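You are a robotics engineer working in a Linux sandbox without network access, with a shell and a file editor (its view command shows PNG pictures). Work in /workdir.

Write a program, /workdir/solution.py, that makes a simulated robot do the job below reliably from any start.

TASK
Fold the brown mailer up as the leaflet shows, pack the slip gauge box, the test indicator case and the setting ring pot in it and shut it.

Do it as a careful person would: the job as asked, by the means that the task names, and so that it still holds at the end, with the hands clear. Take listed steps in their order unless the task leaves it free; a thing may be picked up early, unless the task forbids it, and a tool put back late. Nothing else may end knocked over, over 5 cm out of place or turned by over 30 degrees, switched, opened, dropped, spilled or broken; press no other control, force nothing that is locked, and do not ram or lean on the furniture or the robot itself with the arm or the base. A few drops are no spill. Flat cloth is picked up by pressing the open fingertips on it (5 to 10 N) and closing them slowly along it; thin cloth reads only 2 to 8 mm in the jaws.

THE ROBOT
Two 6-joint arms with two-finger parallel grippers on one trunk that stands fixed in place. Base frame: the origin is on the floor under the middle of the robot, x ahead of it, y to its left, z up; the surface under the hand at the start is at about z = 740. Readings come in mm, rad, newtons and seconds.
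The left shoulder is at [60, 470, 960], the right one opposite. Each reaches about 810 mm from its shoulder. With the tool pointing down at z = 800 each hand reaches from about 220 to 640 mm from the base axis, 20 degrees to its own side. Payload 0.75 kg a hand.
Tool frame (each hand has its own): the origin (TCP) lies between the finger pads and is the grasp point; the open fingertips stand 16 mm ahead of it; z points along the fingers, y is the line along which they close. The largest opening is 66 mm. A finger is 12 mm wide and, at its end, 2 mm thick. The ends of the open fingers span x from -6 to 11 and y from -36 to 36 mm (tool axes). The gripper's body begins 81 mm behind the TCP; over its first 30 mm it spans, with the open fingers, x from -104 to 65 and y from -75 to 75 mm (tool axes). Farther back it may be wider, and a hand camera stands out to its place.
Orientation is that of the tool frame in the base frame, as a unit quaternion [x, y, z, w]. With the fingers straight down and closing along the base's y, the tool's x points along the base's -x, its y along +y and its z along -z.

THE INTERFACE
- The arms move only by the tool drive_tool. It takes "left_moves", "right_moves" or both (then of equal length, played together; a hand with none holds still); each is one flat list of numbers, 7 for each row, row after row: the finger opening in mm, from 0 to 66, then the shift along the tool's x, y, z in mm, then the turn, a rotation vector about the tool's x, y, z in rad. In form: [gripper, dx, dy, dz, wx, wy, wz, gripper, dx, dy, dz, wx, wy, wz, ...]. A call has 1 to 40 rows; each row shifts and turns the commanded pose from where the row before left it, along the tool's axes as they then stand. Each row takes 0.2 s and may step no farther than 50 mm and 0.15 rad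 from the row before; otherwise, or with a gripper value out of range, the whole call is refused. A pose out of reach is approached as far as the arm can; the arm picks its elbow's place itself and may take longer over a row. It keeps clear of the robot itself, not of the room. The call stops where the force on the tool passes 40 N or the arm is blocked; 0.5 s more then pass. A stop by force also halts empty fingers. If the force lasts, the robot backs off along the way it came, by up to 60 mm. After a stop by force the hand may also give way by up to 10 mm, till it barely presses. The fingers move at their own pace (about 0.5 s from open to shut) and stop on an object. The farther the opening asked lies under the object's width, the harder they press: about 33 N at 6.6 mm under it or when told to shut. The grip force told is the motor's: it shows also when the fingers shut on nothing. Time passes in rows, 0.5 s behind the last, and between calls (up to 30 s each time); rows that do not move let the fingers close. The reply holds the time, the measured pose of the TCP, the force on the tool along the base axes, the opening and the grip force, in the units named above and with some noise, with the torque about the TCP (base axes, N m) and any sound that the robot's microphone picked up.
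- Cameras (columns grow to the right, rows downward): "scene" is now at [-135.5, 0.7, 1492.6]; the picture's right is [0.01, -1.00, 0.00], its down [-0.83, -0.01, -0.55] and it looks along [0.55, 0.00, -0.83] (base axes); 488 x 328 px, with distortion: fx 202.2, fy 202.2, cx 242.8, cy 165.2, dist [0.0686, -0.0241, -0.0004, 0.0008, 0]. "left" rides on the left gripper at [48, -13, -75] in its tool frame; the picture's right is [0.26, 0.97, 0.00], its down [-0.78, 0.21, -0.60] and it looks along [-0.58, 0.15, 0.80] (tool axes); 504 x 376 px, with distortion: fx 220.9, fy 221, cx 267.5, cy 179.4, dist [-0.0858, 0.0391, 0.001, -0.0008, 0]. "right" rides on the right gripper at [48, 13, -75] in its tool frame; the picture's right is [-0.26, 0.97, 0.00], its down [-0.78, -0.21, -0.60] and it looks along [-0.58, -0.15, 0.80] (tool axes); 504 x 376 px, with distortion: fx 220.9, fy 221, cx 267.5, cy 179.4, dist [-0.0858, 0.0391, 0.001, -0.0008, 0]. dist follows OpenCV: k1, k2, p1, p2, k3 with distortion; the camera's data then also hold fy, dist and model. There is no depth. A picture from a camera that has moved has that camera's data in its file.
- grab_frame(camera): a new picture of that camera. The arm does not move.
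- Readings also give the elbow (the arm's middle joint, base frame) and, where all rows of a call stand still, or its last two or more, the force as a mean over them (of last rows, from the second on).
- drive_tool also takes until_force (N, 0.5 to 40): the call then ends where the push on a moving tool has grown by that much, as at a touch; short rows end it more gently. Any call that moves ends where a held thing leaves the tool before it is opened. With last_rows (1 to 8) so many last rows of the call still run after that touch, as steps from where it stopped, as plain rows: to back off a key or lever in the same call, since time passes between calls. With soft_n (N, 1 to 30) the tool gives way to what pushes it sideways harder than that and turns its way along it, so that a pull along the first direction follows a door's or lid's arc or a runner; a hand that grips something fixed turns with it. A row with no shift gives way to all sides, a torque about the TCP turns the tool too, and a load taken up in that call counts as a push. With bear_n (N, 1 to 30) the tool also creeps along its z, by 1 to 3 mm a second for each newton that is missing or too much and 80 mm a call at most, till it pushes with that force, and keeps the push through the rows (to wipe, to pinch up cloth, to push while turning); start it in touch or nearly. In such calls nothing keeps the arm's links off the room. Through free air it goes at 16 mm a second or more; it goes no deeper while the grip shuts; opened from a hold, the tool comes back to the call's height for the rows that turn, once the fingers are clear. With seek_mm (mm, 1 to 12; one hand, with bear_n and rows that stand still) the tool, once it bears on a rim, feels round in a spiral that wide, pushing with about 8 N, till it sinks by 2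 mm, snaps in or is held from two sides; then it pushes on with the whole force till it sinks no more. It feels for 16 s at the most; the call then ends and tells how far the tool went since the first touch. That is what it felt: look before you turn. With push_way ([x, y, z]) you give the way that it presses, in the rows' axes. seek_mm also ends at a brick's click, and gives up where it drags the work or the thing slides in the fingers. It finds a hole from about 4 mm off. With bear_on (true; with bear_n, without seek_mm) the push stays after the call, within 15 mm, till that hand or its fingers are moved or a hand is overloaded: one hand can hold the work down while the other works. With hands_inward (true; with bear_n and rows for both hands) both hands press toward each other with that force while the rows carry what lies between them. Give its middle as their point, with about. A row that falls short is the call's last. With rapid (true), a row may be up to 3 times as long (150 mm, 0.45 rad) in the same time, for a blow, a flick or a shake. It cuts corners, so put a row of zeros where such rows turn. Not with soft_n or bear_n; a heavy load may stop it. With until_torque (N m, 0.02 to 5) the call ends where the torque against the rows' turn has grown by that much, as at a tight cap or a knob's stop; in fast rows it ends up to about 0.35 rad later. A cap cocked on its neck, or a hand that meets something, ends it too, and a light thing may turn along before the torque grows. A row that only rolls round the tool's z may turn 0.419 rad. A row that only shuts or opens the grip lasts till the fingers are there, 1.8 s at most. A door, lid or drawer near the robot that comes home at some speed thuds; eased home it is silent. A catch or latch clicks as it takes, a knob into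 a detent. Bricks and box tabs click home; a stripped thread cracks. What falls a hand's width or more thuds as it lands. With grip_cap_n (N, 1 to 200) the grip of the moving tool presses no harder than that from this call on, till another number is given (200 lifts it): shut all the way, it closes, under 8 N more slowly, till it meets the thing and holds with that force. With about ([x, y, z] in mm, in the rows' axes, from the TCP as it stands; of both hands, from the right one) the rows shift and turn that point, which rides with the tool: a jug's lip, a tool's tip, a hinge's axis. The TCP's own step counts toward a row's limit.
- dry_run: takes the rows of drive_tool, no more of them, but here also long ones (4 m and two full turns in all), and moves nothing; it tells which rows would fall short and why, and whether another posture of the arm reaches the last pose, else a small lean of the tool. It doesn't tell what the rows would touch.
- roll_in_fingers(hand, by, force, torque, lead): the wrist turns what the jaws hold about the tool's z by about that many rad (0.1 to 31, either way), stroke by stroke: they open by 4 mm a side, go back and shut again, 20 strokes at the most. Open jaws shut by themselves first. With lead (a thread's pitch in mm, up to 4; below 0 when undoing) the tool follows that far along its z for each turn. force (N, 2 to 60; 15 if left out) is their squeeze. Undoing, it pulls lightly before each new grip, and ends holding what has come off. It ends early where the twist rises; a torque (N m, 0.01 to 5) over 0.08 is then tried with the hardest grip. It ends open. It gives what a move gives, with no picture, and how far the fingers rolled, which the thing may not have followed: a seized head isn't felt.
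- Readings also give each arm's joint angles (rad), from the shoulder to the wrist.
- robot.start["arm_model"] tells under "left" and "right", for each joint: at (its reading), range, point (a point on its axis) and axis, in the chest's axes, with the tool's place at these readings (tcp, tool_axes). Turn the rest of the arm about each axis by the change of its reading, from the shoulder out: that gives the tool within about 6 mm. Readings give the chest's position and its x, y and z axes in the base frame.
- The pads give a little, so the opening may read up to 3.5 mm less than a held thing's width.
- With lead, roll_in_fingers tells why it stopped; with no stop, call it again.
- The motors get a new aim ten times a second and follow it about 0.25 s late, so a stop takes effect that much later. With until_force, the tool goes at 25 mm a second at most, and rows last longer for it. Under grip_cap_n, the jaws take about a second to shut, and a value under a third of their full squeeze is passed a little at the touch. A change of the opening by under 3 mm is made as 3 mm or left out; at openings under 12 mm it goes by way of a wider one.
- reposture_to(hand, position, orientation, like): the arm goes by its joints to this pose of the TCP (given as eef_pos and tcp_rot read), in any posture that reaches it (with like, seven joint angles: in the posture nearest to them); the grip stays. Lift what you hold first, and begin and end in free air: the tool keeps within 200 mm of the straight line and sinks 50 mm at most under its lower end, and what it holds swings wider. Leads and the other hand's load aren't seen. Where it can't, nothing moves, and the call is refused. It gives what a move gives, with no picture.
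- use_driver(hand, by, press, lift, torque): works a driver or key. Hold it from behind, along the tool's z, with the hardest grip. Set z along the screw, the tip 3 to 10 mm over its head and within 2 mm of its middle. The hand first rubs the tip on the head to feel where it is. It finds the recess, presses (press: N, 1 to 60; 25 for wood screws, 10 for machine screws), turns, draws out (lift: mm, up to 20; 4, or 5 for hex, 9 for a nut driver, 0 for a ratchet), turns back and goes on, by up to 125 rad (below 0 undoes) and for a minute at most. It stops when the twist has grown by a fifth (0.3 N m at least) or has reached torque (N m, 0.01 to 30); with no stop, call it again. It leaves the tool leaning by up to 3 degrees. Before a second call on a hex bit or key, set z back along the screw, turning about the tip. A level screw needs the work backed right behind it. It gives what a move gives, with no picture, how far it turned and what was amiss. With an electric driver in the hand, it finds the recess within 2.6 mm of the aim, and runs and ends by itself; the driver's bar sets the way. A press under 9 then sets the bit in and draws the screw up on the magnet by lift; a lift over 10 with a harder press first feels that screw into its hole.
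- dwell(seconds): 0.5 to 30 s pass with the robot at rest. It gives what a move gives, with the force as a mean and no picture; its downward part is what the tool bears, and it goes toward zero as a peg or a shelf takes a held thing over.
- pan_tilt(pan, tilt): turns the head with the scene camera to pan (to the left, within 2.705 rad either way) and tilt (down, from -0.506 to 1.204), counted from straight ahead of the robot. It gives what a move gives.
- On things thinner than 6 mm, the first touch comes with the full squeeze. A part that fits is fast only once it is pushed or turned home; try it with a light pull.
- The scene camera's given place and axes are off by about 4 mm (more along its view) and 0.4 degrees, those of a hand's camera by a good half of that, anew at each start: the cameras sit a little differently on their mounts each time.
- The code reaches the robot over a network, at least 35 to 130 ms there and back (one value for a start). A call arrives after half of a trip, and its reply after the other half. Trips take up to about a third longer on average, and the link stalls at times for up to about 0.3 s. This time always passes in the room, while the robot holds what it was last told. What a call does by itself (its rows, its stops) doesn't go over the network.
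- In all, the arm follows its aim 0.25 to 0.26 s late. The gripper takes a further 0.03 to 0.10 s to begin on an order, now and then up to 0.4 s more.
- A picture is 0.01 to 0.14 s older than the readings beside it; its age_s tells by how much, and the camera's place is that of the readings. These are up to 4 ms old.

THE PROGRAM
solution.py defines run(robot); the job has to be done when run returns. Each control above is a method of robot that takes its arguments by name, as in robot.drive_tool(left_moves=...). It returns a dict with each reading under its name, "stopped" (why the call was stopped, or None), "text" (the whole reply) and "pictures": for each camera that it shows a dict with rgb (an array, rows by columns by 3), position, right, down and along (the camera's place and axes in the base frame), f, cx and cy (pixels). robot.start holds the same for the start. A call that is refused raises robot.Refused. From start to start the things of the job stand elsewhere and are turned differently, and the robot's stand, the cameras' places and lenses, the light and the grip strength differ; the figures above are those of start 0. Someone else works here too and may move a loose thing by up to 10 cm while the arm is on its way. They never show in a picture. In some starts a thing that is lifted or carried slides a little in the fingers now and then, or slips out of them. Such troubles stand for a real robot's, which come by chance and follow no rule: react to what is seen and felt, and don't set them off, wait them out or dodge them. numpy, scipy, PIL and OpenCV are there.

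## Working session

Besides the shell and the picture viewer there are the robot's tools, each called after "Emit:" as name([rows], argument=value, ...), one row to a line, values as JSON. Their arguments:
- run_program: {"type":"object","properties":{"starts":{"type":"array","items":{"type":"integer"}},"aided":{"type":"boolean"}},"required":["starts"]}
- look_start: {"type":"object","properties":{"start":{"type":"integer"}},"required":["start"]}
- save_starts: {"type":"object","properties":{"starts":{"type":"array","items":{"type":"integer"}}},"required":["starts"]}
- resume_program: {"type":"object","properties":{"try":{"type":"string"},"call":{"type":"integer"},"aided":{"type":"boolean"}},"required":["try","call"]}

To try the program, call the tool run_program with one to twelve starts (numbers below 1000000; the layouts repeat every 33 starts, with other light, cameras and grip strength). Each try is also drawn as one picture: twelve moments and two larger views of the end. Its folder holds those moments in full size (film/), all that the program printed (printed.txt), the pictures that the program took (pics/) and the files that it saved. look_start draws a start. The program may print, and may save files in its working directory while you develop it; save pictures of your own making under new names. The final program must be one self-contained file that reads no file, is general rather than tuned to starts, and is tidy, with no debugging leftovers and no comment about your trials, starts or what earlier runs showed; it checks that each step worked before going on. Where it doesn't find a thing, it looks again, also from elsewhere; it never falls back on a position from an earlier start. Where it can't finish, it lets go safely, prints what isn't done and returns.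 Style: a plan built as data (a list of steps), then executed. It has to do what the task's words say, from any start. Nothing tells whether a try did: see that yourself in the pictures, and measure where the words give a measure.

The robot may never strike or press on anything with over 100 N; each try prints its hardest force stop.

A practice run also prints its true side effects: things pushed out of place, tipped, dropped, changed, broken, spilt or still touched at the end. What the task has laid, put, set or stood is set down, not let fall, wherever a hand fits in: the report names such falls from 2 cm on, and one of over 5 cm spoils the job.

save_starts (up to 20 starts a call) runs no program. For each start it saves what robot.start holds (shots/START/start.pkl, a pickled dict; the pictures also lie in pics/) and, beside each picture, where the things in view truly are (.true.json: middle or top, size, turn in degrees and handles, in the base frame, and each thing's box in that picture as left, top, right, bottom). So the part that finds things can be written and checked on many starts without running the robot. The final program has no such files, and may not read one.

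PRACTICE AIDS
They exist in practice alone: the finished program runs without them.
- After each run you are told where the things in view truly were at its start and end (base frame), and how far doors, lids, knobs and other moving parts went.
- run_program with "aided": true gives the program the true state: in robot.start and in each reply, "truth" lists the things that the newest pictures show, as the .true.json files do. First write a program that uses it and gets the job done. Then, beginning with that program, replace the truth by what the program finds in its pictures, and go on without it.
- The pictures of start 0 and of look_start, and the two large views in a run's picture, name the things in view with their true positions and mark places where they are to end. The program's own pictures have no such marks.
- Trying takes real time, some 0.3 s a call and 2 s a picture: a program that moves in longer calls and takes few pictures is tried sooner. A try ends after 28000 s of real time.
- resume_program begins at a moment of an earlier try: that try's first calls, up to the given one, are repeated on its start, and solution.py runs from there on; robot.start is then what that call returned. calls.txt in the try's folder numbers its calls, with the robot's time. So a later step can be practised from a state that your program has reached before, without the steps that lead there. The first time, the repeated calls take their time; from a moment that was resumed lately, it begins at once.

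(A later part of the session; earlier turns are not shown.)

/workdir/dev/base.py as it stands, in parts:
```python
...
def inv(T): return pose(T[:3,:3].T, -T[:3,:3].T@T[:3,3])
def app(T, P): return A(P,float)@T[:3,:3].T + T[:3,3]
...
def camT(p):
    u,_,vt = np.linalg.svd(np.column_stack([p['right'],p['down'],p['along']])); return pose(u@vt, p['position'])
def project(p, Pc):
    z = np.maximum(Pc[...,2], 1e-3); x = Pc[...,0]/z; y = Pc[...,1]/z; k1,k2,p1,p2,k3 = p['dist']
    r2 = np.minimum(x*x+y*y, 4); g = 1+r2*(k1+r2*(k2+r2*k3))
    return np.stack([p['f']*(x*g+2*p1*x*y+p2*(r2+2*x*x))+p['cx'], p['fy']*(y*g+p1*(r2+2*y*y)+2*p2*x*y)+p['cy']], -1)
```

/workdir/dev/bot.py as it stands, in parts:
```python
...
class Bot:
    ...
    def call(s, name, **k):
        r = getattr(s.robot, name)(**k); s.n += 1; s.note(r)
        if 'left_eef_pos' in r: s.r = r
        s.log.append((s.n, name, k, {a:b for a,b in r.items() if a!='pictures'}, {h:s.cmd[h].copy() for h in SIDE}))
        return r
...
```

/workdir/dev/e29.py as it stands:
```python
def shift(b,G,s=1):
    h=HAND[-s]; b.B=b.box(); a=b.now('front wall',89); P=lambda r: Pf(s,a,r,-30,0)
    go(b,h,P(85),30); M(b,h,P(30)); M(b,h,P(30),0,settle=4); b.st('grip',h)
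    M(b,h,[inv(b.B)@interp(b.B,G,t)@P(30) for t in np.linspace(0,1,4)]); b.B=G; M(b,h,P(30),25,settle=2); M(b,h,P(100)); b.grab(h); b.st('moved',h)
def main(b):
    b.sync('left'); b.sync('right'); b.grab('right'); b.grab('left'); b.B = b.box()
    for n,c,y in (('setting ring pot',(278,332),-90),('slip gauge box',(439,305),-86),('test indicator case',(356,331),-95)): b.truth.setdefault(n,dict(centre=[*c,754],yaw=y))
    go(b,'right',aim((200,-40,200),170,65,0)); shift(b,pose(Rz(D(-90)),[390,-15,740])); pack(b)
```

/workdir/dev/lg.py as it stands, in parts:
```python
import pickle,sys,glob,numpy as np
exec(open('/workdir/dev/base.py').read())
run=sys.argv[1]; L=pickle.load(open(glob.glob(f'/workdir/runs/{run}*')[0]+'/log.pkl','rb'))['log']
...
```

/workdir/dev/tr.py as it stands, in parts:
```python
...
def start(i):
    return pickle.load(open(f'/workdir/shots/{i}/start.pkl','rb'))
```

```bash
cd /workdir
cat dev/s1a.py dev/s2.py dev/s3.py dev/s4.py; grep -n "def shift" -A12 dev/e29.py; cat dev/flat.py; cat dev/coll.py
```

```text
def open_up(b):
    h='left'
    go(b,h,aim((24,-125,110),90,85,-90),30); go(b,'right',aim((10,85,80),240,48),0); b.grab('right')
    press(b,1,(10,85,3),240,48,0,f=20); b.st('hold','right'); b.B = b.box()
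    lift(b,h,(24,56.5,0),270,166,66,P=10,T=2.3,roll=-90,el=(85,66),dr=1,st=6.5); b.grab('right'); b.st('rest',h)
    a=b.now('back wall',24); e=max(a+8,32)
    def G(a,e,r=23):
        F=frames(dict(bw=a,fw=e-a)); return inv(F['bw'])@F['fw']@aim((45-(r-23)*.47,-56.5-r,1.5),65,0,-90)
    M(b,h,[G(a,e,75),G(a,e)],34); b.st('at',h); M(b,h,G(a,e),0,settle=4); b.st('shut',h)
    unpress(b,1,50); M(b,'right',aim((120,130,150),240,48)); b.grab('right'); b.st('free',h)
    for p in ([(a*.7,40),(a*.3,50)],[(0,60),(0,72)],[(0,55),(0,42)]):
        M(b,h,[G(*x) for x in p]); b.st(str(p[-1]),h)
    M(b,h,G(0,42),25,settle=2); M(b,h,G(0,42,100)); b.grab('right'); b.st('end',h)
def over(a): return np.interp(a,[134,142,152,160],[170,400,600,620])
def back(b,top=157,wait=20):
    h='right'; b.B=b.box(); a0=b.now('back wall',21); o=(75,45,-45)
    def R(a,r=None,off=0,T=None):
        r=r or np.interp(a,[30,80,115,135],[195,100,50,45]); f=(over(a) if T is None else T)/r*np.interp(a,[a0,62],[0,1])
        return aim(spot(dict(bw=a),'bw',(-65,56.5+r,-off)),235,np.interp(a,[85,150],[20,60])), f*A([0,-np.sin(D(a)),np.cos(D(a))])
    go(b,'left',aim((-165,-15,50),*o),0); go(b,h,aim((-40,290,42),235,20),0); b.grab(h)
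    H=hold(b,'left',aim((-165,-15,3),*o),22)
    M(b,h,[aim((-65,238,50),235,20)]); b.st('under',h)
    for aa in ((30,40,50),(60,70,80),(90,100,110),(120,130),(137,142,147),(152,top)):
        M(b,h,[R(a) for a in aa]); b.st(f'a{aa[-1]}',h)
    b.call('dwell',seconds=wait); b.st('held',h); b.st('held','left'); b.trim[h]*=0
    M(b,h,[R(a,45,T=170*(a-90)/60) for a in (150,135,120,105,90)]+[R(78,45,15,0),aim((10,170,90),235,35)]); b.grab(h); b.st('rest',h)
    b.mv([H,sh(H,50*UP)]); b.st('up','left')
def front(b,top=157,wait=20):
    h='left'; b.B=b.box(); o=(165,56,0); a0=b.now('front wall',30)
    def R(a,r=None,off=0,T=None):
        r=r or np.interp(a,[90,115,135],[44,46,44]); f=(over(a) if T is None else T)/r*np.interp(a,[a0,65],[0,1])
        return aim(spot(dict(fw=a),'fw',(45,-56.5-r,-off)),70,np.interp(a,[60,150],[38,62])), f*A([0,np.sin(D(a)),np.cos(D(a))])
    go(b,h,aim((40,-150,50),70,40),0); go(b,'right',aim((115,5,45),*o),0); M(b,h,aim((42,-125,12),70,40)); b.grab(h)
    H=aim((90,14,3),*o); M(b,'right',[sh(H,8*UP)]); M(b,'right',[H,(H,-22*UP)],step=4); b.st('hold','right')
    M(b,h,aim((45,-101,6),70,40)); b.st('under',h)
    for aa in ((30,45,60,75,90,105,120,130),(137,142,147),(152,top)):
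        M(b,h,[R(a) for a in aa]); b.st(f'a{aa[-1]}',h)
    b.call('dwell',seconds=wait); b.st('held',h)
    M(b,h,[R(a,44,T=170*(a-90)/60) for a in (150,135,120,105,90)]+[R(78,44,15,0),aim((20,-150,110),70,45)]); b.grab(h); b.st('rest',h)
    b.mv(None,[H,sh(H,-130*H[:3,2])])
def turn(b,G):
    h='left'; b.B=b.box(); P=lambda z,y=0: aim((-35,-56.5+y,z),90,88,-90)
    go(b,'right',inv(b.B)@tool((330,-330,960),(0,0,-1),(-1,0,0))); go(b,h,P(90,-8),30); M(b,h,P(30)); M(b,h,P(30),0,settle=4); b.st('grip',h)
    M(b,h,[inv(b.B)@interp(b.B,G,t)@P(31) for t in np.linspace(0,1,10)]); b.B=G; M(b,h,P(30),25,settle=2); M(b,h,P(120,-20)); b.grab(h); b.st('turned',h)
def tray(b,x,y):
    h='left'; b.B=np.eye(4); t=dict(yaw=-93,centre=[473,246]); T0=pose(Rz(D(t['yaw'])),[*t['centre'][:2],740]); print(t)
    P=lambda z: tool((-68.5,0,z),(0,0,-1),(0,-1,0)); far={k:0 for k in ABBR}
    b.B=b.box(); go(b,h,inv(b.B)@T0@P(50),24); b.B=np.eye(4); b.grab(h); M(b,h,T0@P(14)); b.learn(h); M(b,h,T0@P(5.5)); M(b,h,T0@P(5.5),0,settle=4); print(b.r['left_grip_width'],b.F(h))
    G=pose(Rz(D(-90)),[x,y,740]); V=sh(T0,[x-T0[0,3],0,0])
    M(b,h,[V@P(5.5),G@P(5.5)],step=20); print(b.r['left_grip_width'],b.F(h)); M(b,h,G@P(5.5),20,settle=2); M(b,h,G@P(80)); b.grab(h); print(b.truth.get('outgoing tray')); b.trim[h]*=0; b.B=b.box()
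def ears(b,s,top=145,wait=20):
    h=HAND[s]; o=HAND[-s]; b.B=b.box(); w=dict(fw=b.now('front wall',80),bw=b.now('back wall',80)); m=A([s,1,1])
    H=aim((-25,0,5),45,68,135,s=s); go(b,o,sh(H,70*UP),0); hold(b,o,H,20); b.B=b.box()
    for n,t,az in (('rfe',-1,180),('rbe',1,165)):
        def R(e,u=43,off=0,T=70):
            F=frames(dict(w,**{n:e}))[n]; return aim(app(F,(95+u,t*(56.5+18),-2-off)),az,42,90,s=s), m*F[:3,2]*T/u*np.clip(e/15,0,1)
        Q=lambda x,y,z=19: aim((x,t*y,z),az,42,90,s=s); go(b,h,Q(150,125,40),0); M(b,h,[Q(122,120),Q(128,85)]); b.st('at',h)
        for ee in (range(0,91,15),(105,120,135,top)): M(b,h,[R(e) for e in ee]); b.st(f'e{ee[-1]}',h)
        b.call('dwell',seconds=wait); b.st('held',h)
        M(b,h,[R(e,T=70*(e-80)/70) for e in (130,110,95,80)]+[R(70,43,30,0)]); b.grab(h); b.st('rest',h)
    M(b,o,[H,sh(H,80*UP)]); go(b,o,aim((-200,-40,170),20,65,0,s=s))
1:def shift(b,G,s=1):
2-    h=HAND[-s]; b.B=b.box(); a=b.now('front wall',89); P=lambda r: Pf(s,a,r,-30,0)
3-    go(b,h,P(85),30); M(b,h,P(30)); M(b,h,P(30),0,settle=4); b.st('grip',h)
4-    M(b,h,[inv(b.B)@interp(b.B,G,t)@P(30) for t in np.linspace(0,1,4)]); b.B=G; M(b,h,P(30),25,settle=2); M(b,h,P(100)); b.grab(h); b.st('moved',h)
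5-def main(b):
6-    b.sync('left'); b.sync('right'); b.grab('right'); b.grab('left'); b.B = b.box()
7-    for n,c,y in (('setting ring pot',(278,332),-90),('slip gauge box',(439,305),-86),('test indicator case',(356,331),-95)): b.truth.setdefault(n,dict(centre=[*c,754],yaw=y))
8-    go(b,'right',aim((200,-40,200),170,65,0)); shift(b,pose(Rz(D(-90)),[390,-15,740])); pack(b)
from scipy.ndimage import map_coordinates
HALF = [(0,-99.3),(4,-100),(7.4,-102.5),(9.6,-106),(10.5,-109.6),(95,-109.6),None,(95,-108),(123,-105.2),(146.4,-92),(146.4,-62),None,(153,-54),(208.5,-51.1),(208.5,-40),None,(208.5,-19),(208.5,19),None,(208.5,40),(208.5,51.1),(153,54),None,(146.4,62),(146.4,92),(123,105.2),(99,107.5),None,(99,115.7),(106,121.4),(114,130),(122,142),(130.5,158),(130.5,197.5),(88,212),None,(82,222),(82,246),(80.5,253),(76.5,259.5),(70.5,263.7),(63,265),(0,265)]
def edge_points(step=5):
    segs = [(A(a,float),A(b,float)) for a,b in zip(HALF,HALF[1:]) if a and b]
    for y in (-30,30):
        q = [(89.0,y-12.2),(89.0,y+12.2),(93.6,y+12.2),(93.6,y-12.2)]
        segs += [(A(q[i]),A(q[(i+1)%4])) for i in range(4)]
    P,N = [],[]
    for a,b in segs:
        L = np.linalg.norm(b-a); n = max(1,int(L/step)); d = (b-a)/L
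        for t in (np.arange(n)+0.5)/n:
            p = a+(b-a)*t
            for s in (1,-1): P.append([s*p[0],p[1],3]); N.append([s*d[1],-d[0],0])
    return A(P),A(N)
EP,EN = edge_points()
def score(p):
    im = p['rgb'].astype(np.float32); g = im.sum(2)/3
    return (im[...,0]-im[...,2]), g
def fit_flat(p, T, P=None, N=None, verbose=False):
    """T: blank -> camera"""
    if P is None: P,N = EP,EN
    s,g = score(p); s = cv2.GaussianBlur(s,(0,0),0.7); H,W = s.shape
    hi = np.percentile(s[s>20],60) if (s>20).any() else 50
    for rng in (28,22,16,12,8,6,4,3,3,3):
        eye = inv(T)[:3,3]; Q = P.copy(); near = ((eye-P)*N).sum(1)>0; Q[near,2] = 0.0
        C = app(T,Q); uv = project(p,C); tg = np.cross([0,0,1],N)
        t2 = project(p,app(T,Q+tg))-uv; n2 = np.c_[t2[:,1],-t2[:,0]]; n2 /= np.linalg.norm(n2,axis=1)[:,None]+1e-9
        n2 *= np.sign(((project(p,app(T,Q+N))-uv)*n2).sum(1))[:,None]
        k = np.arange(-rng-3,rng+3.01,0.5); S = uv[:,None]+n2[:,None]*k[None,:,None]
        v = map_coordinates(s,[S[...,1],S[...,0]],order=1,cval=np.nan); gv = map_coordinates(g,[S[...,1],S[...,0]],order=1,cval=0)
        d = v[:,:-8]-v[:,8:]; good = (v[:,:-8]>0.5*hi)&(v[:,8:]<-10)&(gv[:,8:]>55)
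        d1 = v[:,3:-5]-v[:,5:-3]; kk = k[4:-4]
        w = np.where(good,np.nan_to_num(d1),0)*np.exp(-0.5*(kk/rng)**2); j = w.argmax(1); i = np.arange(len(P))
        ok = (w[i,j]>0)&(C[:,2]>20)&(np.abs(C[:,:2]).max(1)<1.5*C[:,2])
        ww = np.maximum(np.nan_to_num(d1),0)**2*(np.abs(kk[None]-kk[j][:,None])<=2.01); off = (ww*kk).sum(1)/(ww.sum(1)+1e-9)
        if ok.sum()<20: return None
        cols = [project(p,C+np.eye(3)[a]*0.1)-uv for a in range(3)]+[project(p,C+np.cross(np.eye(3)[a],C)*1e-3)-uv for a in range(3)]
        J = np.stack([(c*n2).sum(1) for c in cols],-1)[ok]*[10,10,10,1e3,1e3,1e3]; r = off[ok]; x = np.zeros(6)
        for it in range(8):
            e = r-J@x; wt = 1/(1+(e/max(0.6,rng/4))**2)
            Hh = J.T@(J*wt[:,None]); x = np.linalg.solve(Hh+np.diag([1,1,1,1e4,1e4,1e4])*rng*0.003, J.T@(wt*r))
        T = pose(rotv(x[3:]),x[:3])@T
    return dict(T=T,n=int(ok.sum()),rms=float(np.median(np.abs(r-J@x))),H=Hh,ok=ok,off=off,uv=uv)
import os; _d=os.path.dirname(os.path.abspath(__file__))
for _f in ('base.py','bot.py','model.py'): exec(open(_d+'/'+_f).read())
from scipy.ndimage import distance_transform_edt as edt, map_coordinates
from scipy.spatial import cKDTree
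SD={}
for n,(_,_,_,P) in PAN.items():
    im=np.zeros((900,900),np.uint8); cv2.fillPoly(im,[np.round((A(P)+450)*16).astype(np.int32)],1,shift=4); SD[n]=edt(im==0)
def loft(a,b,st=5):
    (x0,x1,y0,y1,z0),(X0,X1,Y0,Y1,z1)=a,b; out=[]; n=int(abs(z1-z0)/st)+1
    for i,t in enumerate(np.linspace(0,1,n+1)):
        xa,xb,ya,yb,z=A(a)*(1-t)+A(b)*t
        X,Y=np.meshgrid(np.linspace(xa,xb,int(abs(xb-xa)/st)+2),np.linspace(ya,yb,int(abs(yb-ya)/st)+2)); m=np.ones(X.shape,bool)
        if 0<i<n: m[1:-1,1:-1]=0
        out.append(np.c_[X[m],Y[m],0*X[m]+z])
    return np.vstack(out)
FING=np.vstack([loft((-2,8,0,2,16),(-21,16,2,22,-32),3),loft((-21,16,2,22,-32),(-29,19,4,26,-55)),loft((-29,19,4,26,-55),(-30,20,4,30,-81))])
BODY={'rail':loft((-38,29,-75,75,-81),(-38,29,-75,75,-105),7),'block':loft((-104,0,-26,26,-100),(-104,0,-26,26,-160),7),'cam':loft((29,65,-30,30,-72),(29,65,-30,30,-111),7),'body':loft((-35,35,-40,40,-105),(-35,35,-40,40,-225),8)}
def parts(g,skip=12):
    F=FING[FING[:,2]<16-skip]
    return dict(BODY,fp=F+[0,g/2,0],fm=(F+[0,g/2,0])*[1,-1,1])
B0=pose(Rz(D(-90)),[385,-20,740])
def clear(T,g,ang,skip=12,B=B0,other=None,ign=(),BT=np.eye(4)):
    """min clearance of the gripper (box frame) -> sorted [(d,part,what)]"""
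    F=frames(ang); out=[]
    for k,P in parts(g,skip).items():
        W=app(T,P); best=(W[:,2].min(),k,'table'); Wb=app(B,W)
        ds=np.hypot(np.maximum(Wb[:,0]-178,0),np.maximum(Wb[:,2]-865,0)).min(); best=min(best,(ds,k,'stand'))
        for n in PAN:
            if n in ign: continue
            Q=app(inv(BT@F[n]),W); d=np.hypot(map_coordinates(SD[n],[Q[:,1]+450,Q[:,0]+450],order=0,mode='nearest'),np.maximum(np.abs(Q[:,2]-1.5)-1.5,0)).min()
            best=min(best,(d,k,n))
        if other is not None: best=min(best,(other.query(W)[0].min(),k,'other'))
        out.append(best)
    return sorted(out)
def cloud(T,g): return cKDTree(app(T,np.vstack(list(parts(g,0).values()))))
def reach(h,T,B=B0):
    q=ik(h,B@T)
    if q is None: return -1,None
    return min((q-QLO).min(),(QHI-q).min(),q[2]-0.8,q[4]-0.1),q
def show(tag,h,T,g,ang,**k):
    c=clear(T,g,ang,**k); m,q=reach(h,T,k.get('B',B0))
    print(f"{tag:10s} m={m:.2f} q={None if q is None else np.round(q,1).tolist()}",' '.join(f'{p}/{w}={d:.0f}' for d,p,w in c[:3]))
exec(open(_d+'/lib2.py').read())
def touch(ang,names,u,R,g=0,tip=TIP):
    F=frames(ang)[names[0]]; T=pose(R,app(F,[*u,0])-R@tip); P=np.vstack(list(parts(g,-1).values())); Q=app(inv(F)@T,P)
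    ins=np.zeros(len(Q),bool)
    for n in names: ins|=map_coordinates(SD[n],[Q[:,1]+450,Q[:,0]+450],order=0,mode='nearest')==0
    ins&=Q[:,2]<40
    k=np.argmax(np.where(ins,Q[:,2],-1e9)); return sh(T,-Q[k,2]*F[:3,2]),Q[k]
def search(h,p,angs,azs,els,rolls=range(-150,151,30),g=0,n=5,B=B0,skip=25,ign=(),mm=0.15,**k):
    res=[]
    for az in azs:
      for el in els:
        for roll in rolls:
          T=aim(p,az,el,roll); m,q=reach(h,T,B)
          if m<mm: continue
          c=min(min(x for x in clear(T,g,a,B=B,skip=skip,ign=ign,**k) if x[2]!='table' or x[1][0]!='f') for a in angs); res.append((round(c[0]),az,el,roll,round(float(m),2),'/'.join(c[1:])))
    print(h,p,*sorted(res)[::-1][:n],sep='\n  ')
```

```bash
cd /workdir; python3 - <<'E'
import pickle,cv2,numpy as np
ims=[]
for run,idx in (('044',(3,6,9)),('048',(3,5,7)),('050',(2,4,6)),('055',(4,6,8)),('060',(2,3,4)),('068',(2,3,4))):
    P=pickle.load(open(f'runs/{run}_start24/log.pkl','rb'))['pics']; print(run,len(P))
    for i in idx[:2]:
        p=P[min(i,len(P)-1)]; im=cv2.rotate(np.ascontiguousarray(p['rgb'][:,:,::-1]),cv2.ROTATE_180); cv2.putText(im,f"{run} {i} {p['cam']}",(3,16),0,.55,(0,255,255),2); ims.append(im)
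cv2.imwrite('/tmp/m.png',np.vstack([np.hstack(ims[i:i+3]) for i in range(0,12,3)]))
E
```

```text
044 18
048 12
050 8
055 13
060 8
068 6
```

View /tmp/m.png

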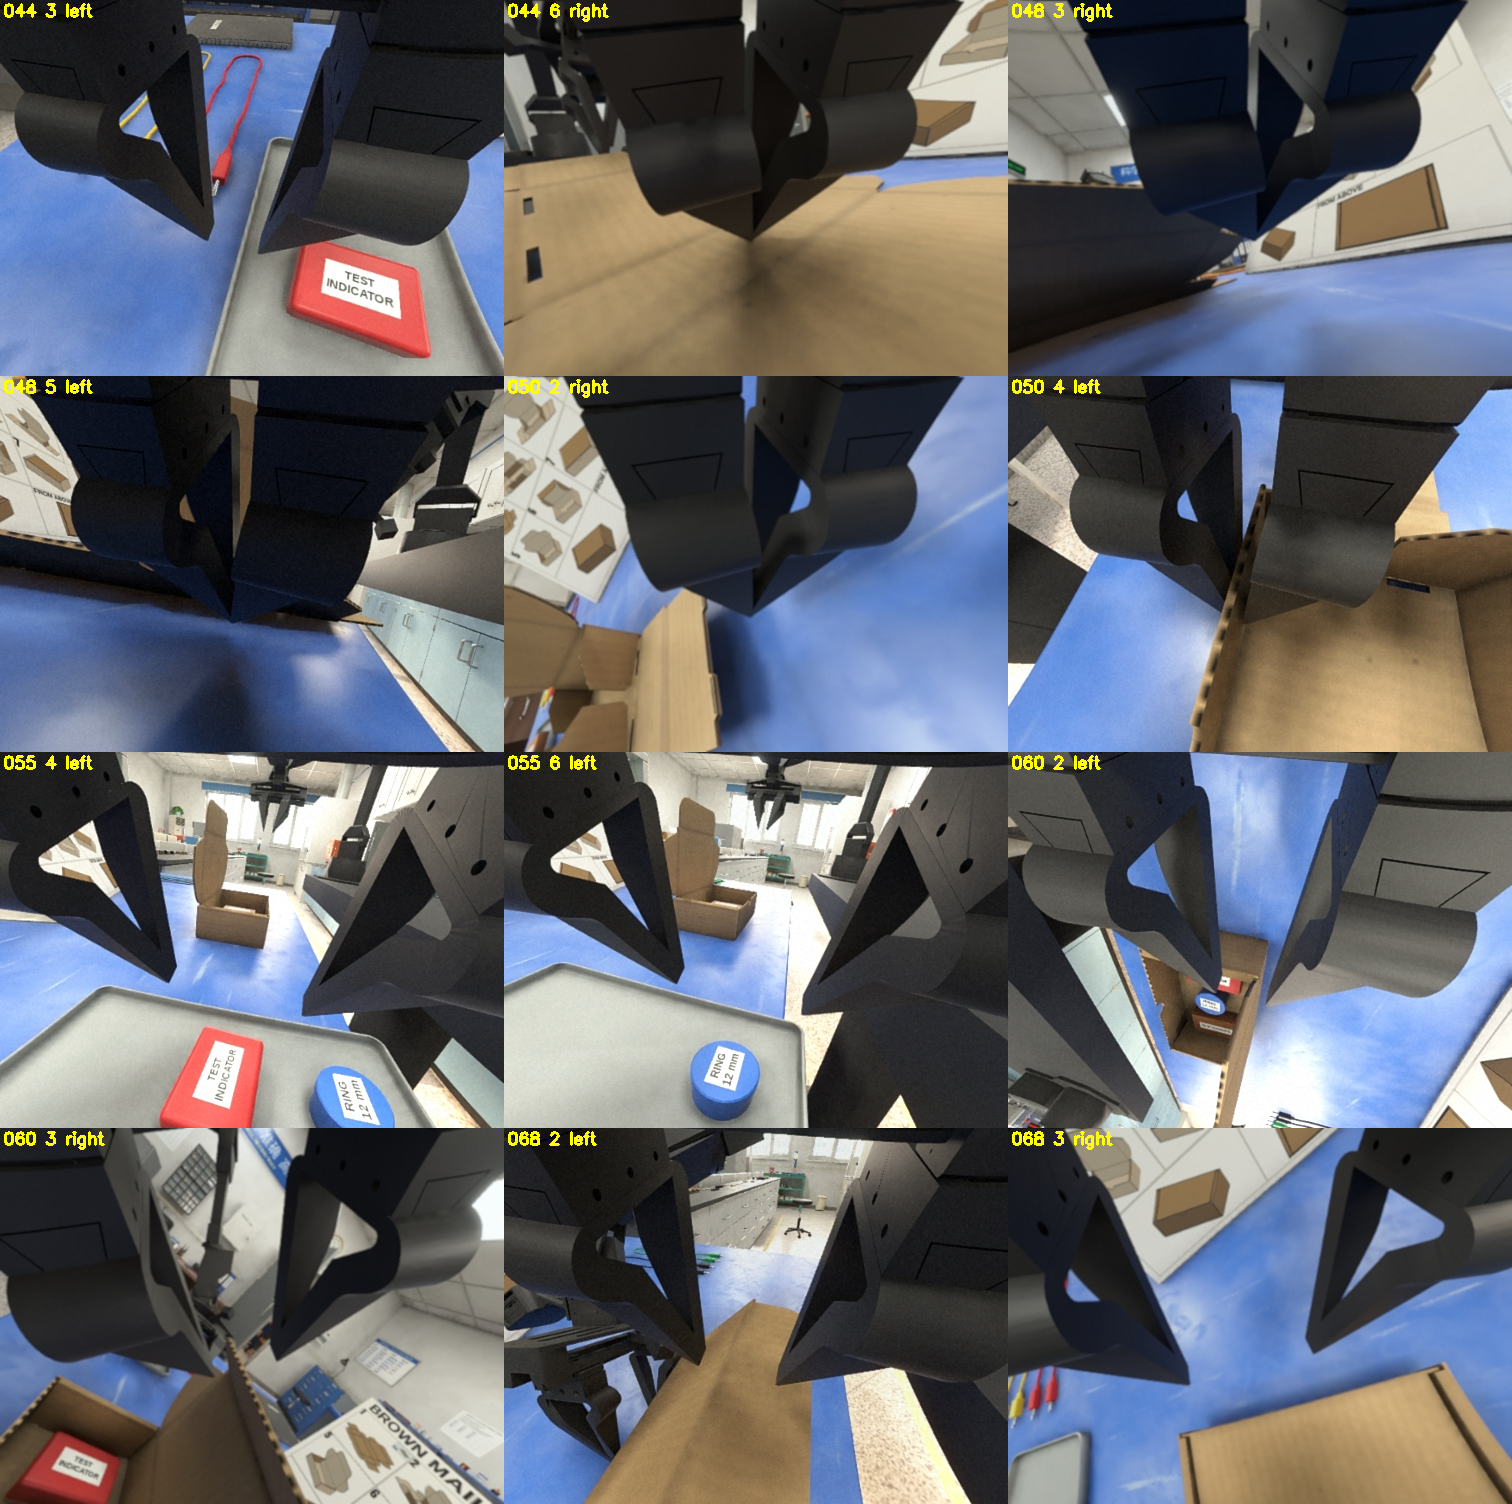

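```bash
cd /workdir; ls shots/0 shots/0/pics; python3 - <<'E'
import json,pickle,numpy as np,cv2
exec(open('dev/base.py').read())
ims=[]
for n in range(33):
    s=pickle.load(open(f'shots/{n}/start.pkl','rb')); p=s['pictures']['scene']
    X,Y=np.meshgrid(np.arange(950,180,-3.5),np.arange(700,-750,-3.5),indexing='ij'); uv=project(p,app(inv(camT(p)),np.stack([X,Y,0*X+741],-1))).astype(np.float32)
    im=cv2.remap(np.ascontiguousarray(p['rgb'][:,:,::-1]),uv[...,0],uv[...,1],cv2.INTER_CUBIC); cv2.putText(im,str(n),(3,20),0,.7,(0,255,255),2); ims.append(im)
for k in range(2):
    a=ims[k*20:k*20+20]
    while len(a)%4: a.append(ims[0]*0)
    cv2.imwrite(f'/tmp/l{k}.png',np.vstack([np.hstack(a[i:i+4]) for i in range(0,len(a),4)]))
print(json.load(open('shots/0/pics/000_scene.true.json'))[:3] if 1 else 0)
E
```

```text
shots/0:
pics
start.pkl

shots/0/pics:
000_left.json
000_left.png
000_left.true.json
000_right.json
000_right.png
000_right.true.json
000_scene.json
000_scene.png
000_scene.true.jsonTraceback (most recent call last):
  File "<stdin>", line 12, in <module>
KeyError: slice(None, 3, None)
```

View /tmp/l0.png

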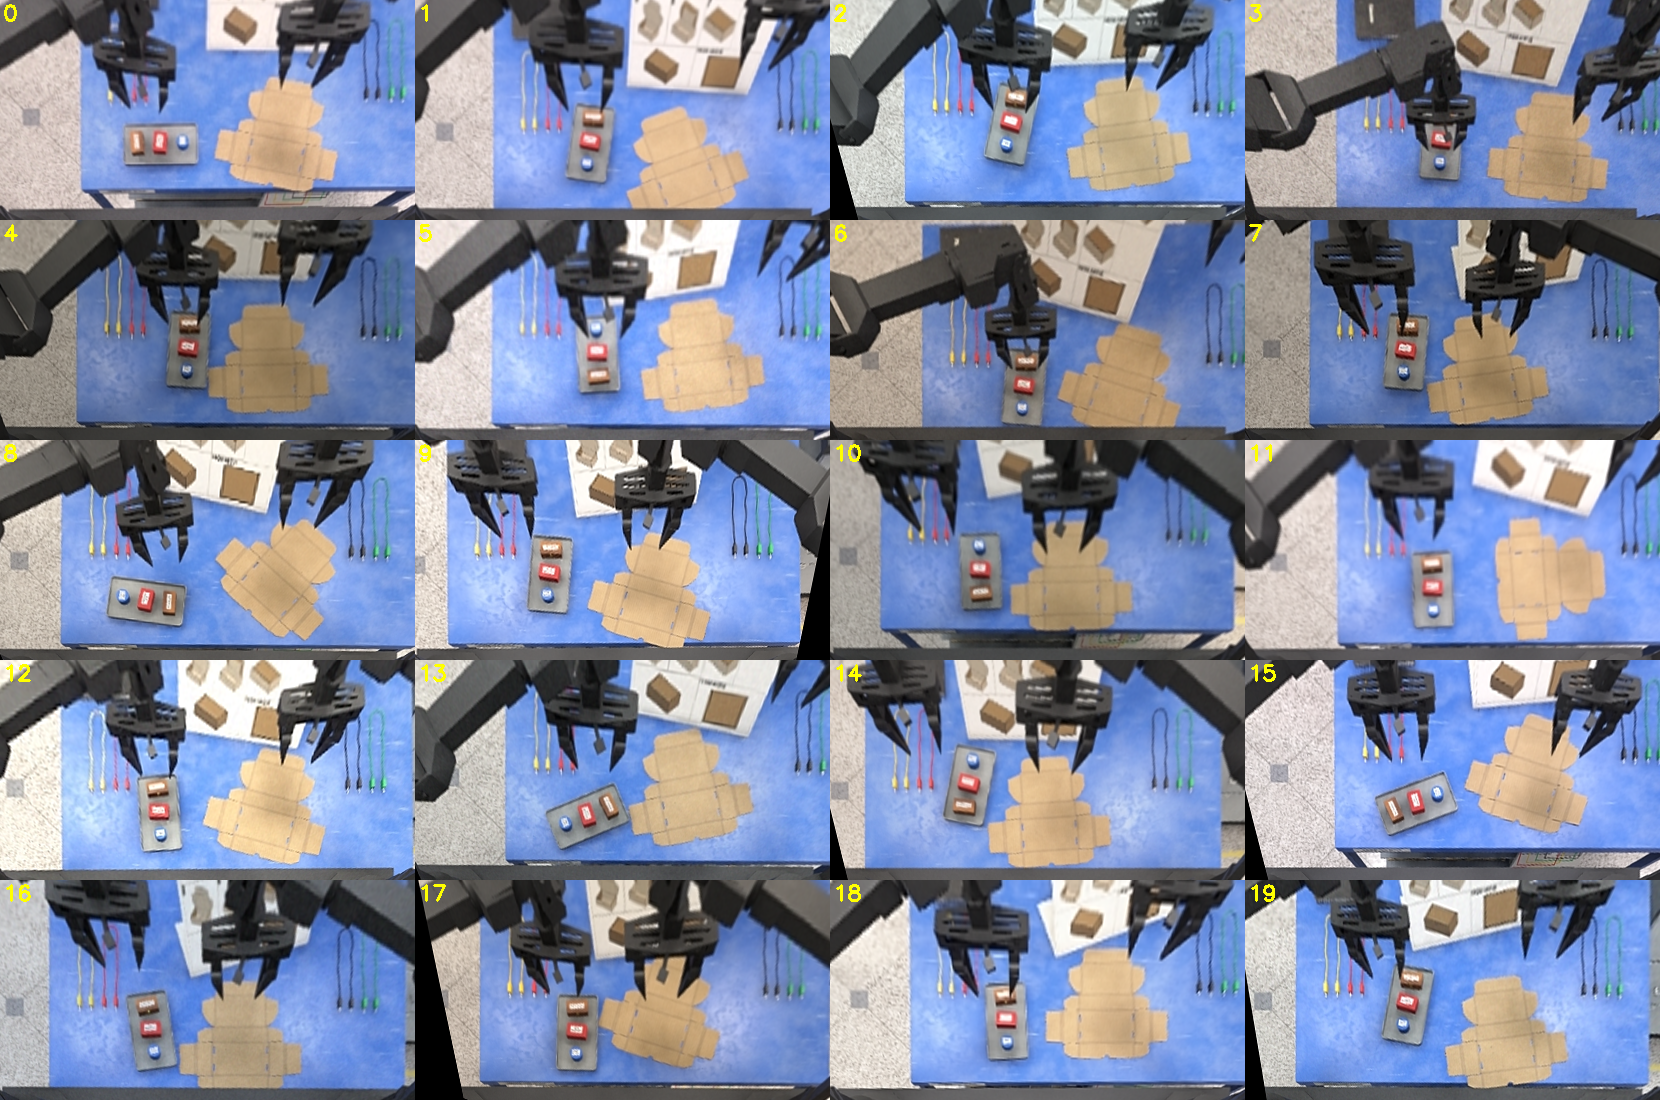

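View /tmp/l1.png

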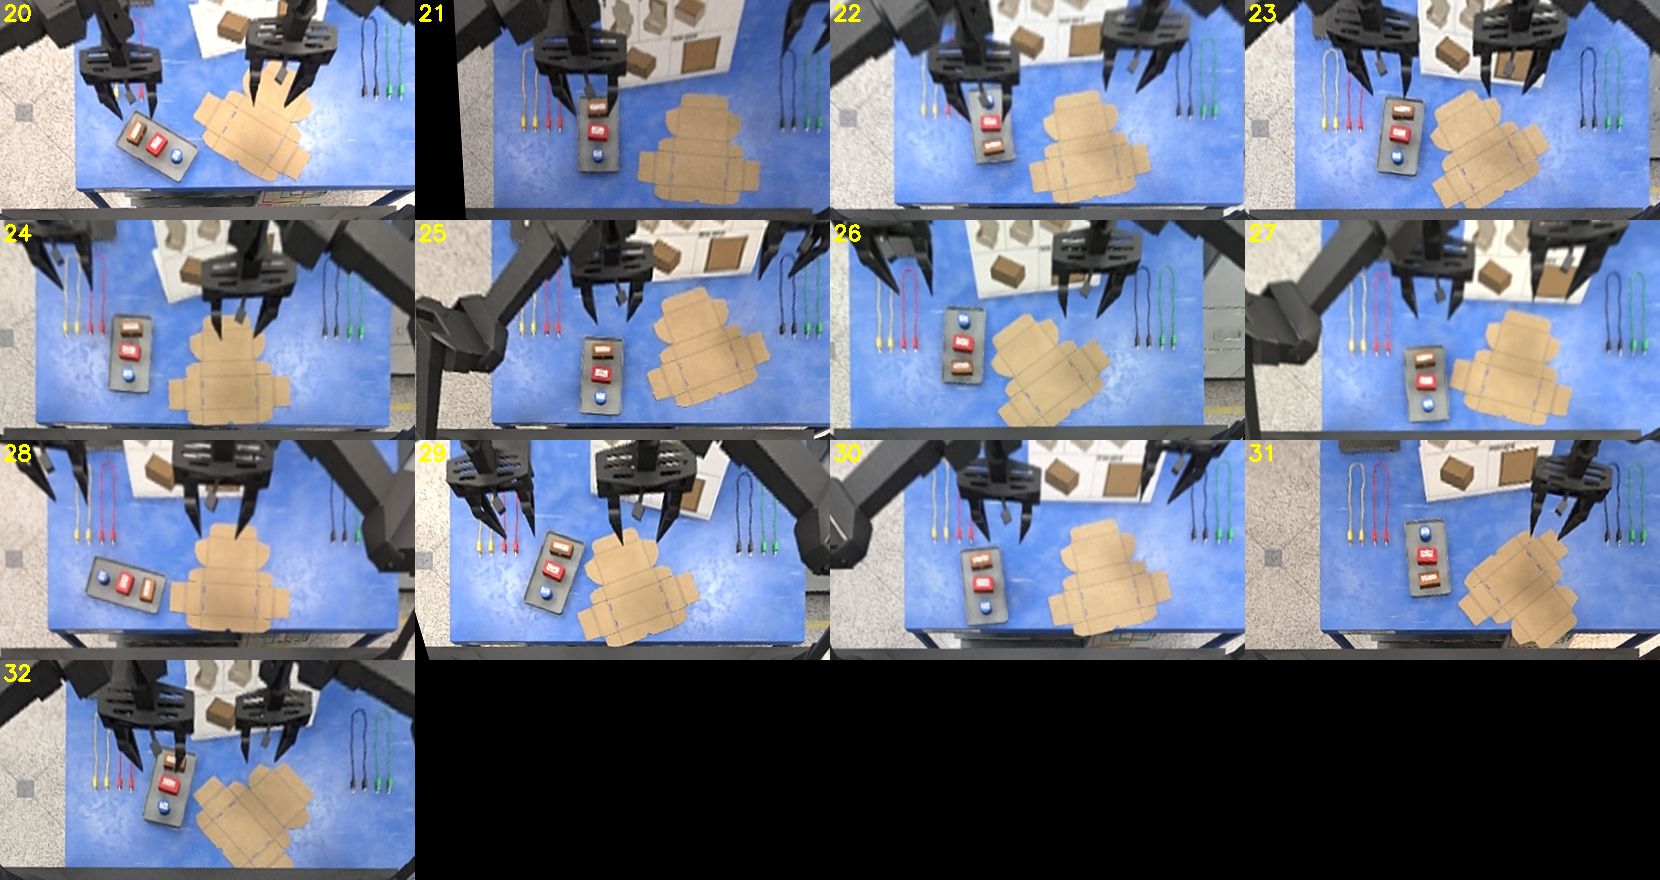

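```bash
cd /workdir; python3 - <<'E'
import json,pickle,numpy as np,glob
j=json.load(open('shots/0/pics/000_scene.true.json')); print(j.keys()); 
for k,v in j.items():
    if isinstance(v,list):
        for t in v[:16]: print({a:b for a,b in t.items() if a!='box'} if 'wall' not in t.get('name','') and 'ear' not in t.get('name','') else t['name'])
    else: print(k,str(v)[:200])
for n in range(33):
    T={}
    for f in glob.glob(f'shots/{n}/pics/*.true.json'):
        j=json.load(open(f))
        for t in next(v for v in j.values() if isinstance(v,list)): T.setdefault(t['name'],[]).append(t)
    g=lambda k:[(np.round(t.get('centre',t.get('top'))).astype(int).tolist(),t.get('yaw')) for t in T.get(k,[])[:1]]
    print(n,g('brown mailer'),g('outgoing tray'),g('leaflet'),T.get('leaflet',[{}])[0].get('size'),T['brown mailer'][0].get('size'))
E
```

```text
dict_keys(['time_s', 'things'])
time_s 0.0
{'name': 'brown mailer', 'centre': [403.0, -262.0, 741.0], 'size': [196.0, 113.0, 3.0], 'yaw': -102.0, 'tilt': 0, 'foot_top_z': [740.0, 743.0]}
{'name': 'slip gauge box', 'centre': [440.0, 222.0, 754.0], 'size': [72.0, 42.0, 20.0], 'yaw': 4.0, 'tilt': 0, 'foot_top_z': [744.0, 764.0]}
{'name': 'brown mailer inside', 'top': [407.0, -262.0, 743.0], 'size': [152.0, 86.0], 'yaw': -102.0}
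{'name': 'test indicator case', 'centre': [440.0, 142.0, 754.0], 'size': [68.0, 46.0, 21.0], 'yaw': -5.0, 'tilt': 0, 'foot_top_z': [744.0, 765.0]}
{'name': 'setting ring pot', 'centre': [440.0, 64.0, 754.0], 'size': [42.0, 42.0, 21.0], 'yaw': 0.0, 'tilt': 0, 'foot_top_z': [744.0, 765.0]}
{'name': 'outgoing tray', 'centre': [440.0, 142.0, 747.0], 'size': [140.0, 260.0, 14.0], 'yaw': 0.0, 'tilt': 0, 'foot_top_z': [740.0, 754.0]}
brown mailer front wall
brown mailer left front ear
brown mailer left outer wall
brown mailer left wall top
brown mailer back wall
brown mailer left inner wall
brown mailer left back ear
brown mailer right front ear
brown mailer right outer wall
brown mailer right wall top
0 [([403, -262, 741], -102.0)] [([440, 142, 747], 0.0)] [] None [196.0, 113.0, 3.0]
1 [([305, -253, 741], -70.0)] [] [] None [196.0, 113.0, 3.0]
2 [([398, -346, 741], -82.0)] [] [] None [196.0, 113.0, 3.0]
3 [([360, -369, 741], -96.0)] [([446, 7, 747], -94.0)] [] None [196.0, 113.0, 3.0]
4 [([387, -242, 741], -88.0)] [([487, 37, 747], -93.0)] [] None [196.0, 113.0, 3.0]
5 [([403, -304, 741], -82.0)] [] [] None [196.0, 113.0, 3.0]
6 [([312, -312, 741], -107.0)] [([358, 19, 747], -95.0)] [] None [196.0, 113.0, 3.0]
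7 [([361, -150, 741], -81.0)] [] [] None [196.0, 113.0, 3.0]
8 [([432, -245, 741], -132.0)] [([382, 180, 747], 173.0)] [] None [196.0, 113.0, 3.0]
9 [([352, -125, 741], -106.0)] [([474, 218, 747], -95.0)] [] None [196.0, 113.0, 3.0]
10 [([396, -139, 741], -88.0)] [([483, 175, 747], 92.0)] [] None [196.0, 113.0, 3.0]
11 [([460, -292, 741], -176.0)] [([420, 42, 747], -88.0)] [] None [196.0, 113.0, 3.0]
12 [([368, -233, 741], -105.0)] [([410, 133, 747], -86.0)] [] None [196.0, 113.0, 3.0]
13 [([417, -262, 741], -79.0)] [([384, 94, 747], -157.0)] [] None [196.0, 113.0, 3.0]
14 [([339, -64, 741], -86.0)] [([502, 211, 747], 79.0)] [] None [196.0, 113.0, 3.0]
15 [([479, -287, 741], -108.0)] [([436, 94, 747], 20.0)] [] None [196.0, 113.0, 3.0]
16 [([321, -134, 741], -90.0)] [([411, 172, 747], -81.0)] [] None [196.0, 113.0, 3.0]
17 [([426, -152, 741], -106.0)] [([405, 133, 747], -91.0)] [] None [196.0, 113.0, 3.0]
18 [([430, -258, 741], -90.0)] [([445, 90, 747], -88.0)] [] None [196.0, 113.0, 3.0]
19 [([340, -209, 741], -82.0)] [([503, 135, 747], -100.0)] [] None [196.0, 113.0, 3.0]
20 [([463, -187, 741], -122.0)] [([427, 141, 747], -31.0)] [] None [196.0, 113.0, 3.0]
21 [([348, -287, 741], -95.0)] [] [] None [196.0, 113.0, 3.0]
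22 [([364, -213, 741], -79.0)] [] [] None [196.0, 113.0, 3.0]
23 [([366, -157, 741], -60.0)] [([466, 155, 747], -97.0)] [] None [196.0, 113.0, 3.0]
24 [([348, -96, 741], -87.0)] [([473, 246, 747], -93.0)] [] None [196.0, 113.0, 3.0]
25 [([436, -322, 741], -70.0)] [([395, 46, 747], -93.0)] [] None [196.0, 113.0, 3.0]
26 [([358, -87, 741], -54.0)] [] [] None [196.0, 113.0, 3.0]
27 [([369, -233, 741], -105.0)] [([379, 61, 747], -86.0)] [] None [196.0, 113.0, 3.0]
28 [([389, -111, 741], -93.0)] [([437, 250, 747], 164.0)] [] None [196.0, 113.0, 3.0]
29 [([360, -80, 741], -70.0)] [([472, 211, 747], -109.0)] [] None [196.0, 113.0, 3.0]
30 [([394, -284, 741], -77.0)] [([430, 151, 747], -84.0)] [] None [196.0, 113.0, 3.0]
31 [([471, -247, 741], 129.0)] [] [] None [196.0, 113.0, 3.0]
32 [([353, -146, 741], -138.0)] [] [] None [196.0, 113.0, 3.0]
```

```bash
cd /workdir; python3 - <<'E'
import pickle,glob,numpy as np,cv2
for r in ('068_start24','012_start5','004_start0'):
    try:
        L=pickle.load(open(f'runs/{r}/log.pkl','rb'))['log']; T={}
        for l in L:
            for t in l[3].get('truth') or []: T[t['name']]=t
        for k,t in T.items():
            if 'mailer' not in k: print(r,{a:b for a,b in t.items() if a!='box'})
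    except Exception as e: print(r,e)
ims=[]
for n in (1,3,6,21,24,29):
    s=pickle.load(open(f'shots/{n}/start.pkl','rb')); im=s['pictures']['scene']['rgb'][:,:,::-1]; print(n,im.shape,s['pictures']['scene']['position'],s['pictures']['scene']['f'])
    ims.append(cv2.resize(np.ascontiguousarray(im[20:220,110:390]),None,fx=2,fy=2,interpolation=cv2.INTER_CUBIC))
cv2.imwrite('/tmp/m.png',np.vstack([np.hstack(ims[:3]),np.hstack(ims[3:])]))
E
```

```text
068_start24 {'name': 'slip gauge box', 'centre': [386.0, -75.0, 753.0], 'size': [72.0, 42.0, 20.0], 'yaw': 2.0, 'tilt': 0, 'foot_top_z': [743.0, 763.0]}
068_start24 {'name': 'test indicator case', 'centre': [389.0, 36.0, 753.0], 'size': [68.0, 46.0, 21.0], 'yaw': -6.0, 'tilt': 0, 'foot_top_z': [743.0, 764.0]}
068_start24 {'name': 'setting ring pot', 'centre': [381.0, -20.0, 753.0], 'size': [42.0, 42.0, 21.0], 'yaw': -3.0, 'tilt': 0, 'foot_top_z': [743.0, 764.0]}
068_start24 {'name': 'outgoing tray', 'centre': [356.0, 331.0, 747.0], 'size': [140.0, 260.0, 14.0], 'yaw': -90.0, 'tilt': 0, 'foot_top_z': [740.0, 754.0]}
068_start24 {'name': 'leaflet', 'centre': [809.0, -54.0, 873.0], 'size': [420.0, 193.0, 265.0], 'yaw': -72.0, 'tilt': 0, 'foot_top_z': [740.0, 1005.0]}
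012_start5 {'name': 'slip gauge box', 'centre': [395.0, 57.0, 754.0], 'size': [72.0, 42.0, 20.0], 'yaw': 97.0, 'tilt': 0, 'foot_top_z': [744.0, 764.0]}
012_start5 {'name': 'test indicator case', 'centre': [475.0, 61.0, 754.0], 'size': [68.0, 46.0, 21.0], 'yaw': 88.0, 'tilt': 0, 'foot_top_z': [744.0, 765.0]}
012_start5 {'name': 'setting ring pot', 'centre': [553.0, 65.0, 754.0], 'size': [42.0, 42.0, 21.0], 'yaw': 93.0, 'tilt': 0, 'foot_top_z': [744.0, 765.0]}
012_start5 {'name': 'outgoing tray', 'centre': [475.0, 61.0, 747.0], 'size': [140.0, 260.0, 14.0], 'yaw': 93.0, 'tilt': 0, 'foot_top_z': [740.0, 754.0]}
012_start5 {'name': 'red banana plug', 'centre': [552.0, 195.0, 746.0], 'size': [12.0, 12.0, 46.0], 'yaw': -90.0, 'tilt': 90, 'foot_top_z': [740.0, 752.0]}
012_start5 {'name': 'red test lead', 'centre': [706.0, 215.0, 743.0], 'corners': [[817.0, 199.0, 742.0], [817.0, 230.0, 742.0], [583.0, 235.0, 746.0], [583.0, 195.0, 746.0]], 'top_z': 746.0}
012_start5 {'name': 'yellow test lead', 'centre': [706.0, 300.0, 743.0], 'corners': [[814.0, 281.0, 742.0], [811.0, 317.0, 742.0], [583.0, 320.0, 746.0], [583.0, 280.0, 746.0]], 'top_z': 746.0}
004_start0 [Errno 2] No such file or directory: 'runs/004_start0/log.pkl'
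1 (328, 488, 3) [-144.5   -2.  1483.9] 194.6
3 (328, 488, 3) [-135.3   -6.6 1491.6] 228.1
6 (328, 488, 3) [-154.2  -22.5 1479.8] 186.2
21 (328, 488, 3) [-141.8  -35.7 1496.5] 222.1
24 (328, 488, 3) [-130.4    2.3 1499.6] 187.5
29 (328, 488, 3) [-136.2  -18.7 1495.1] 221.4
```

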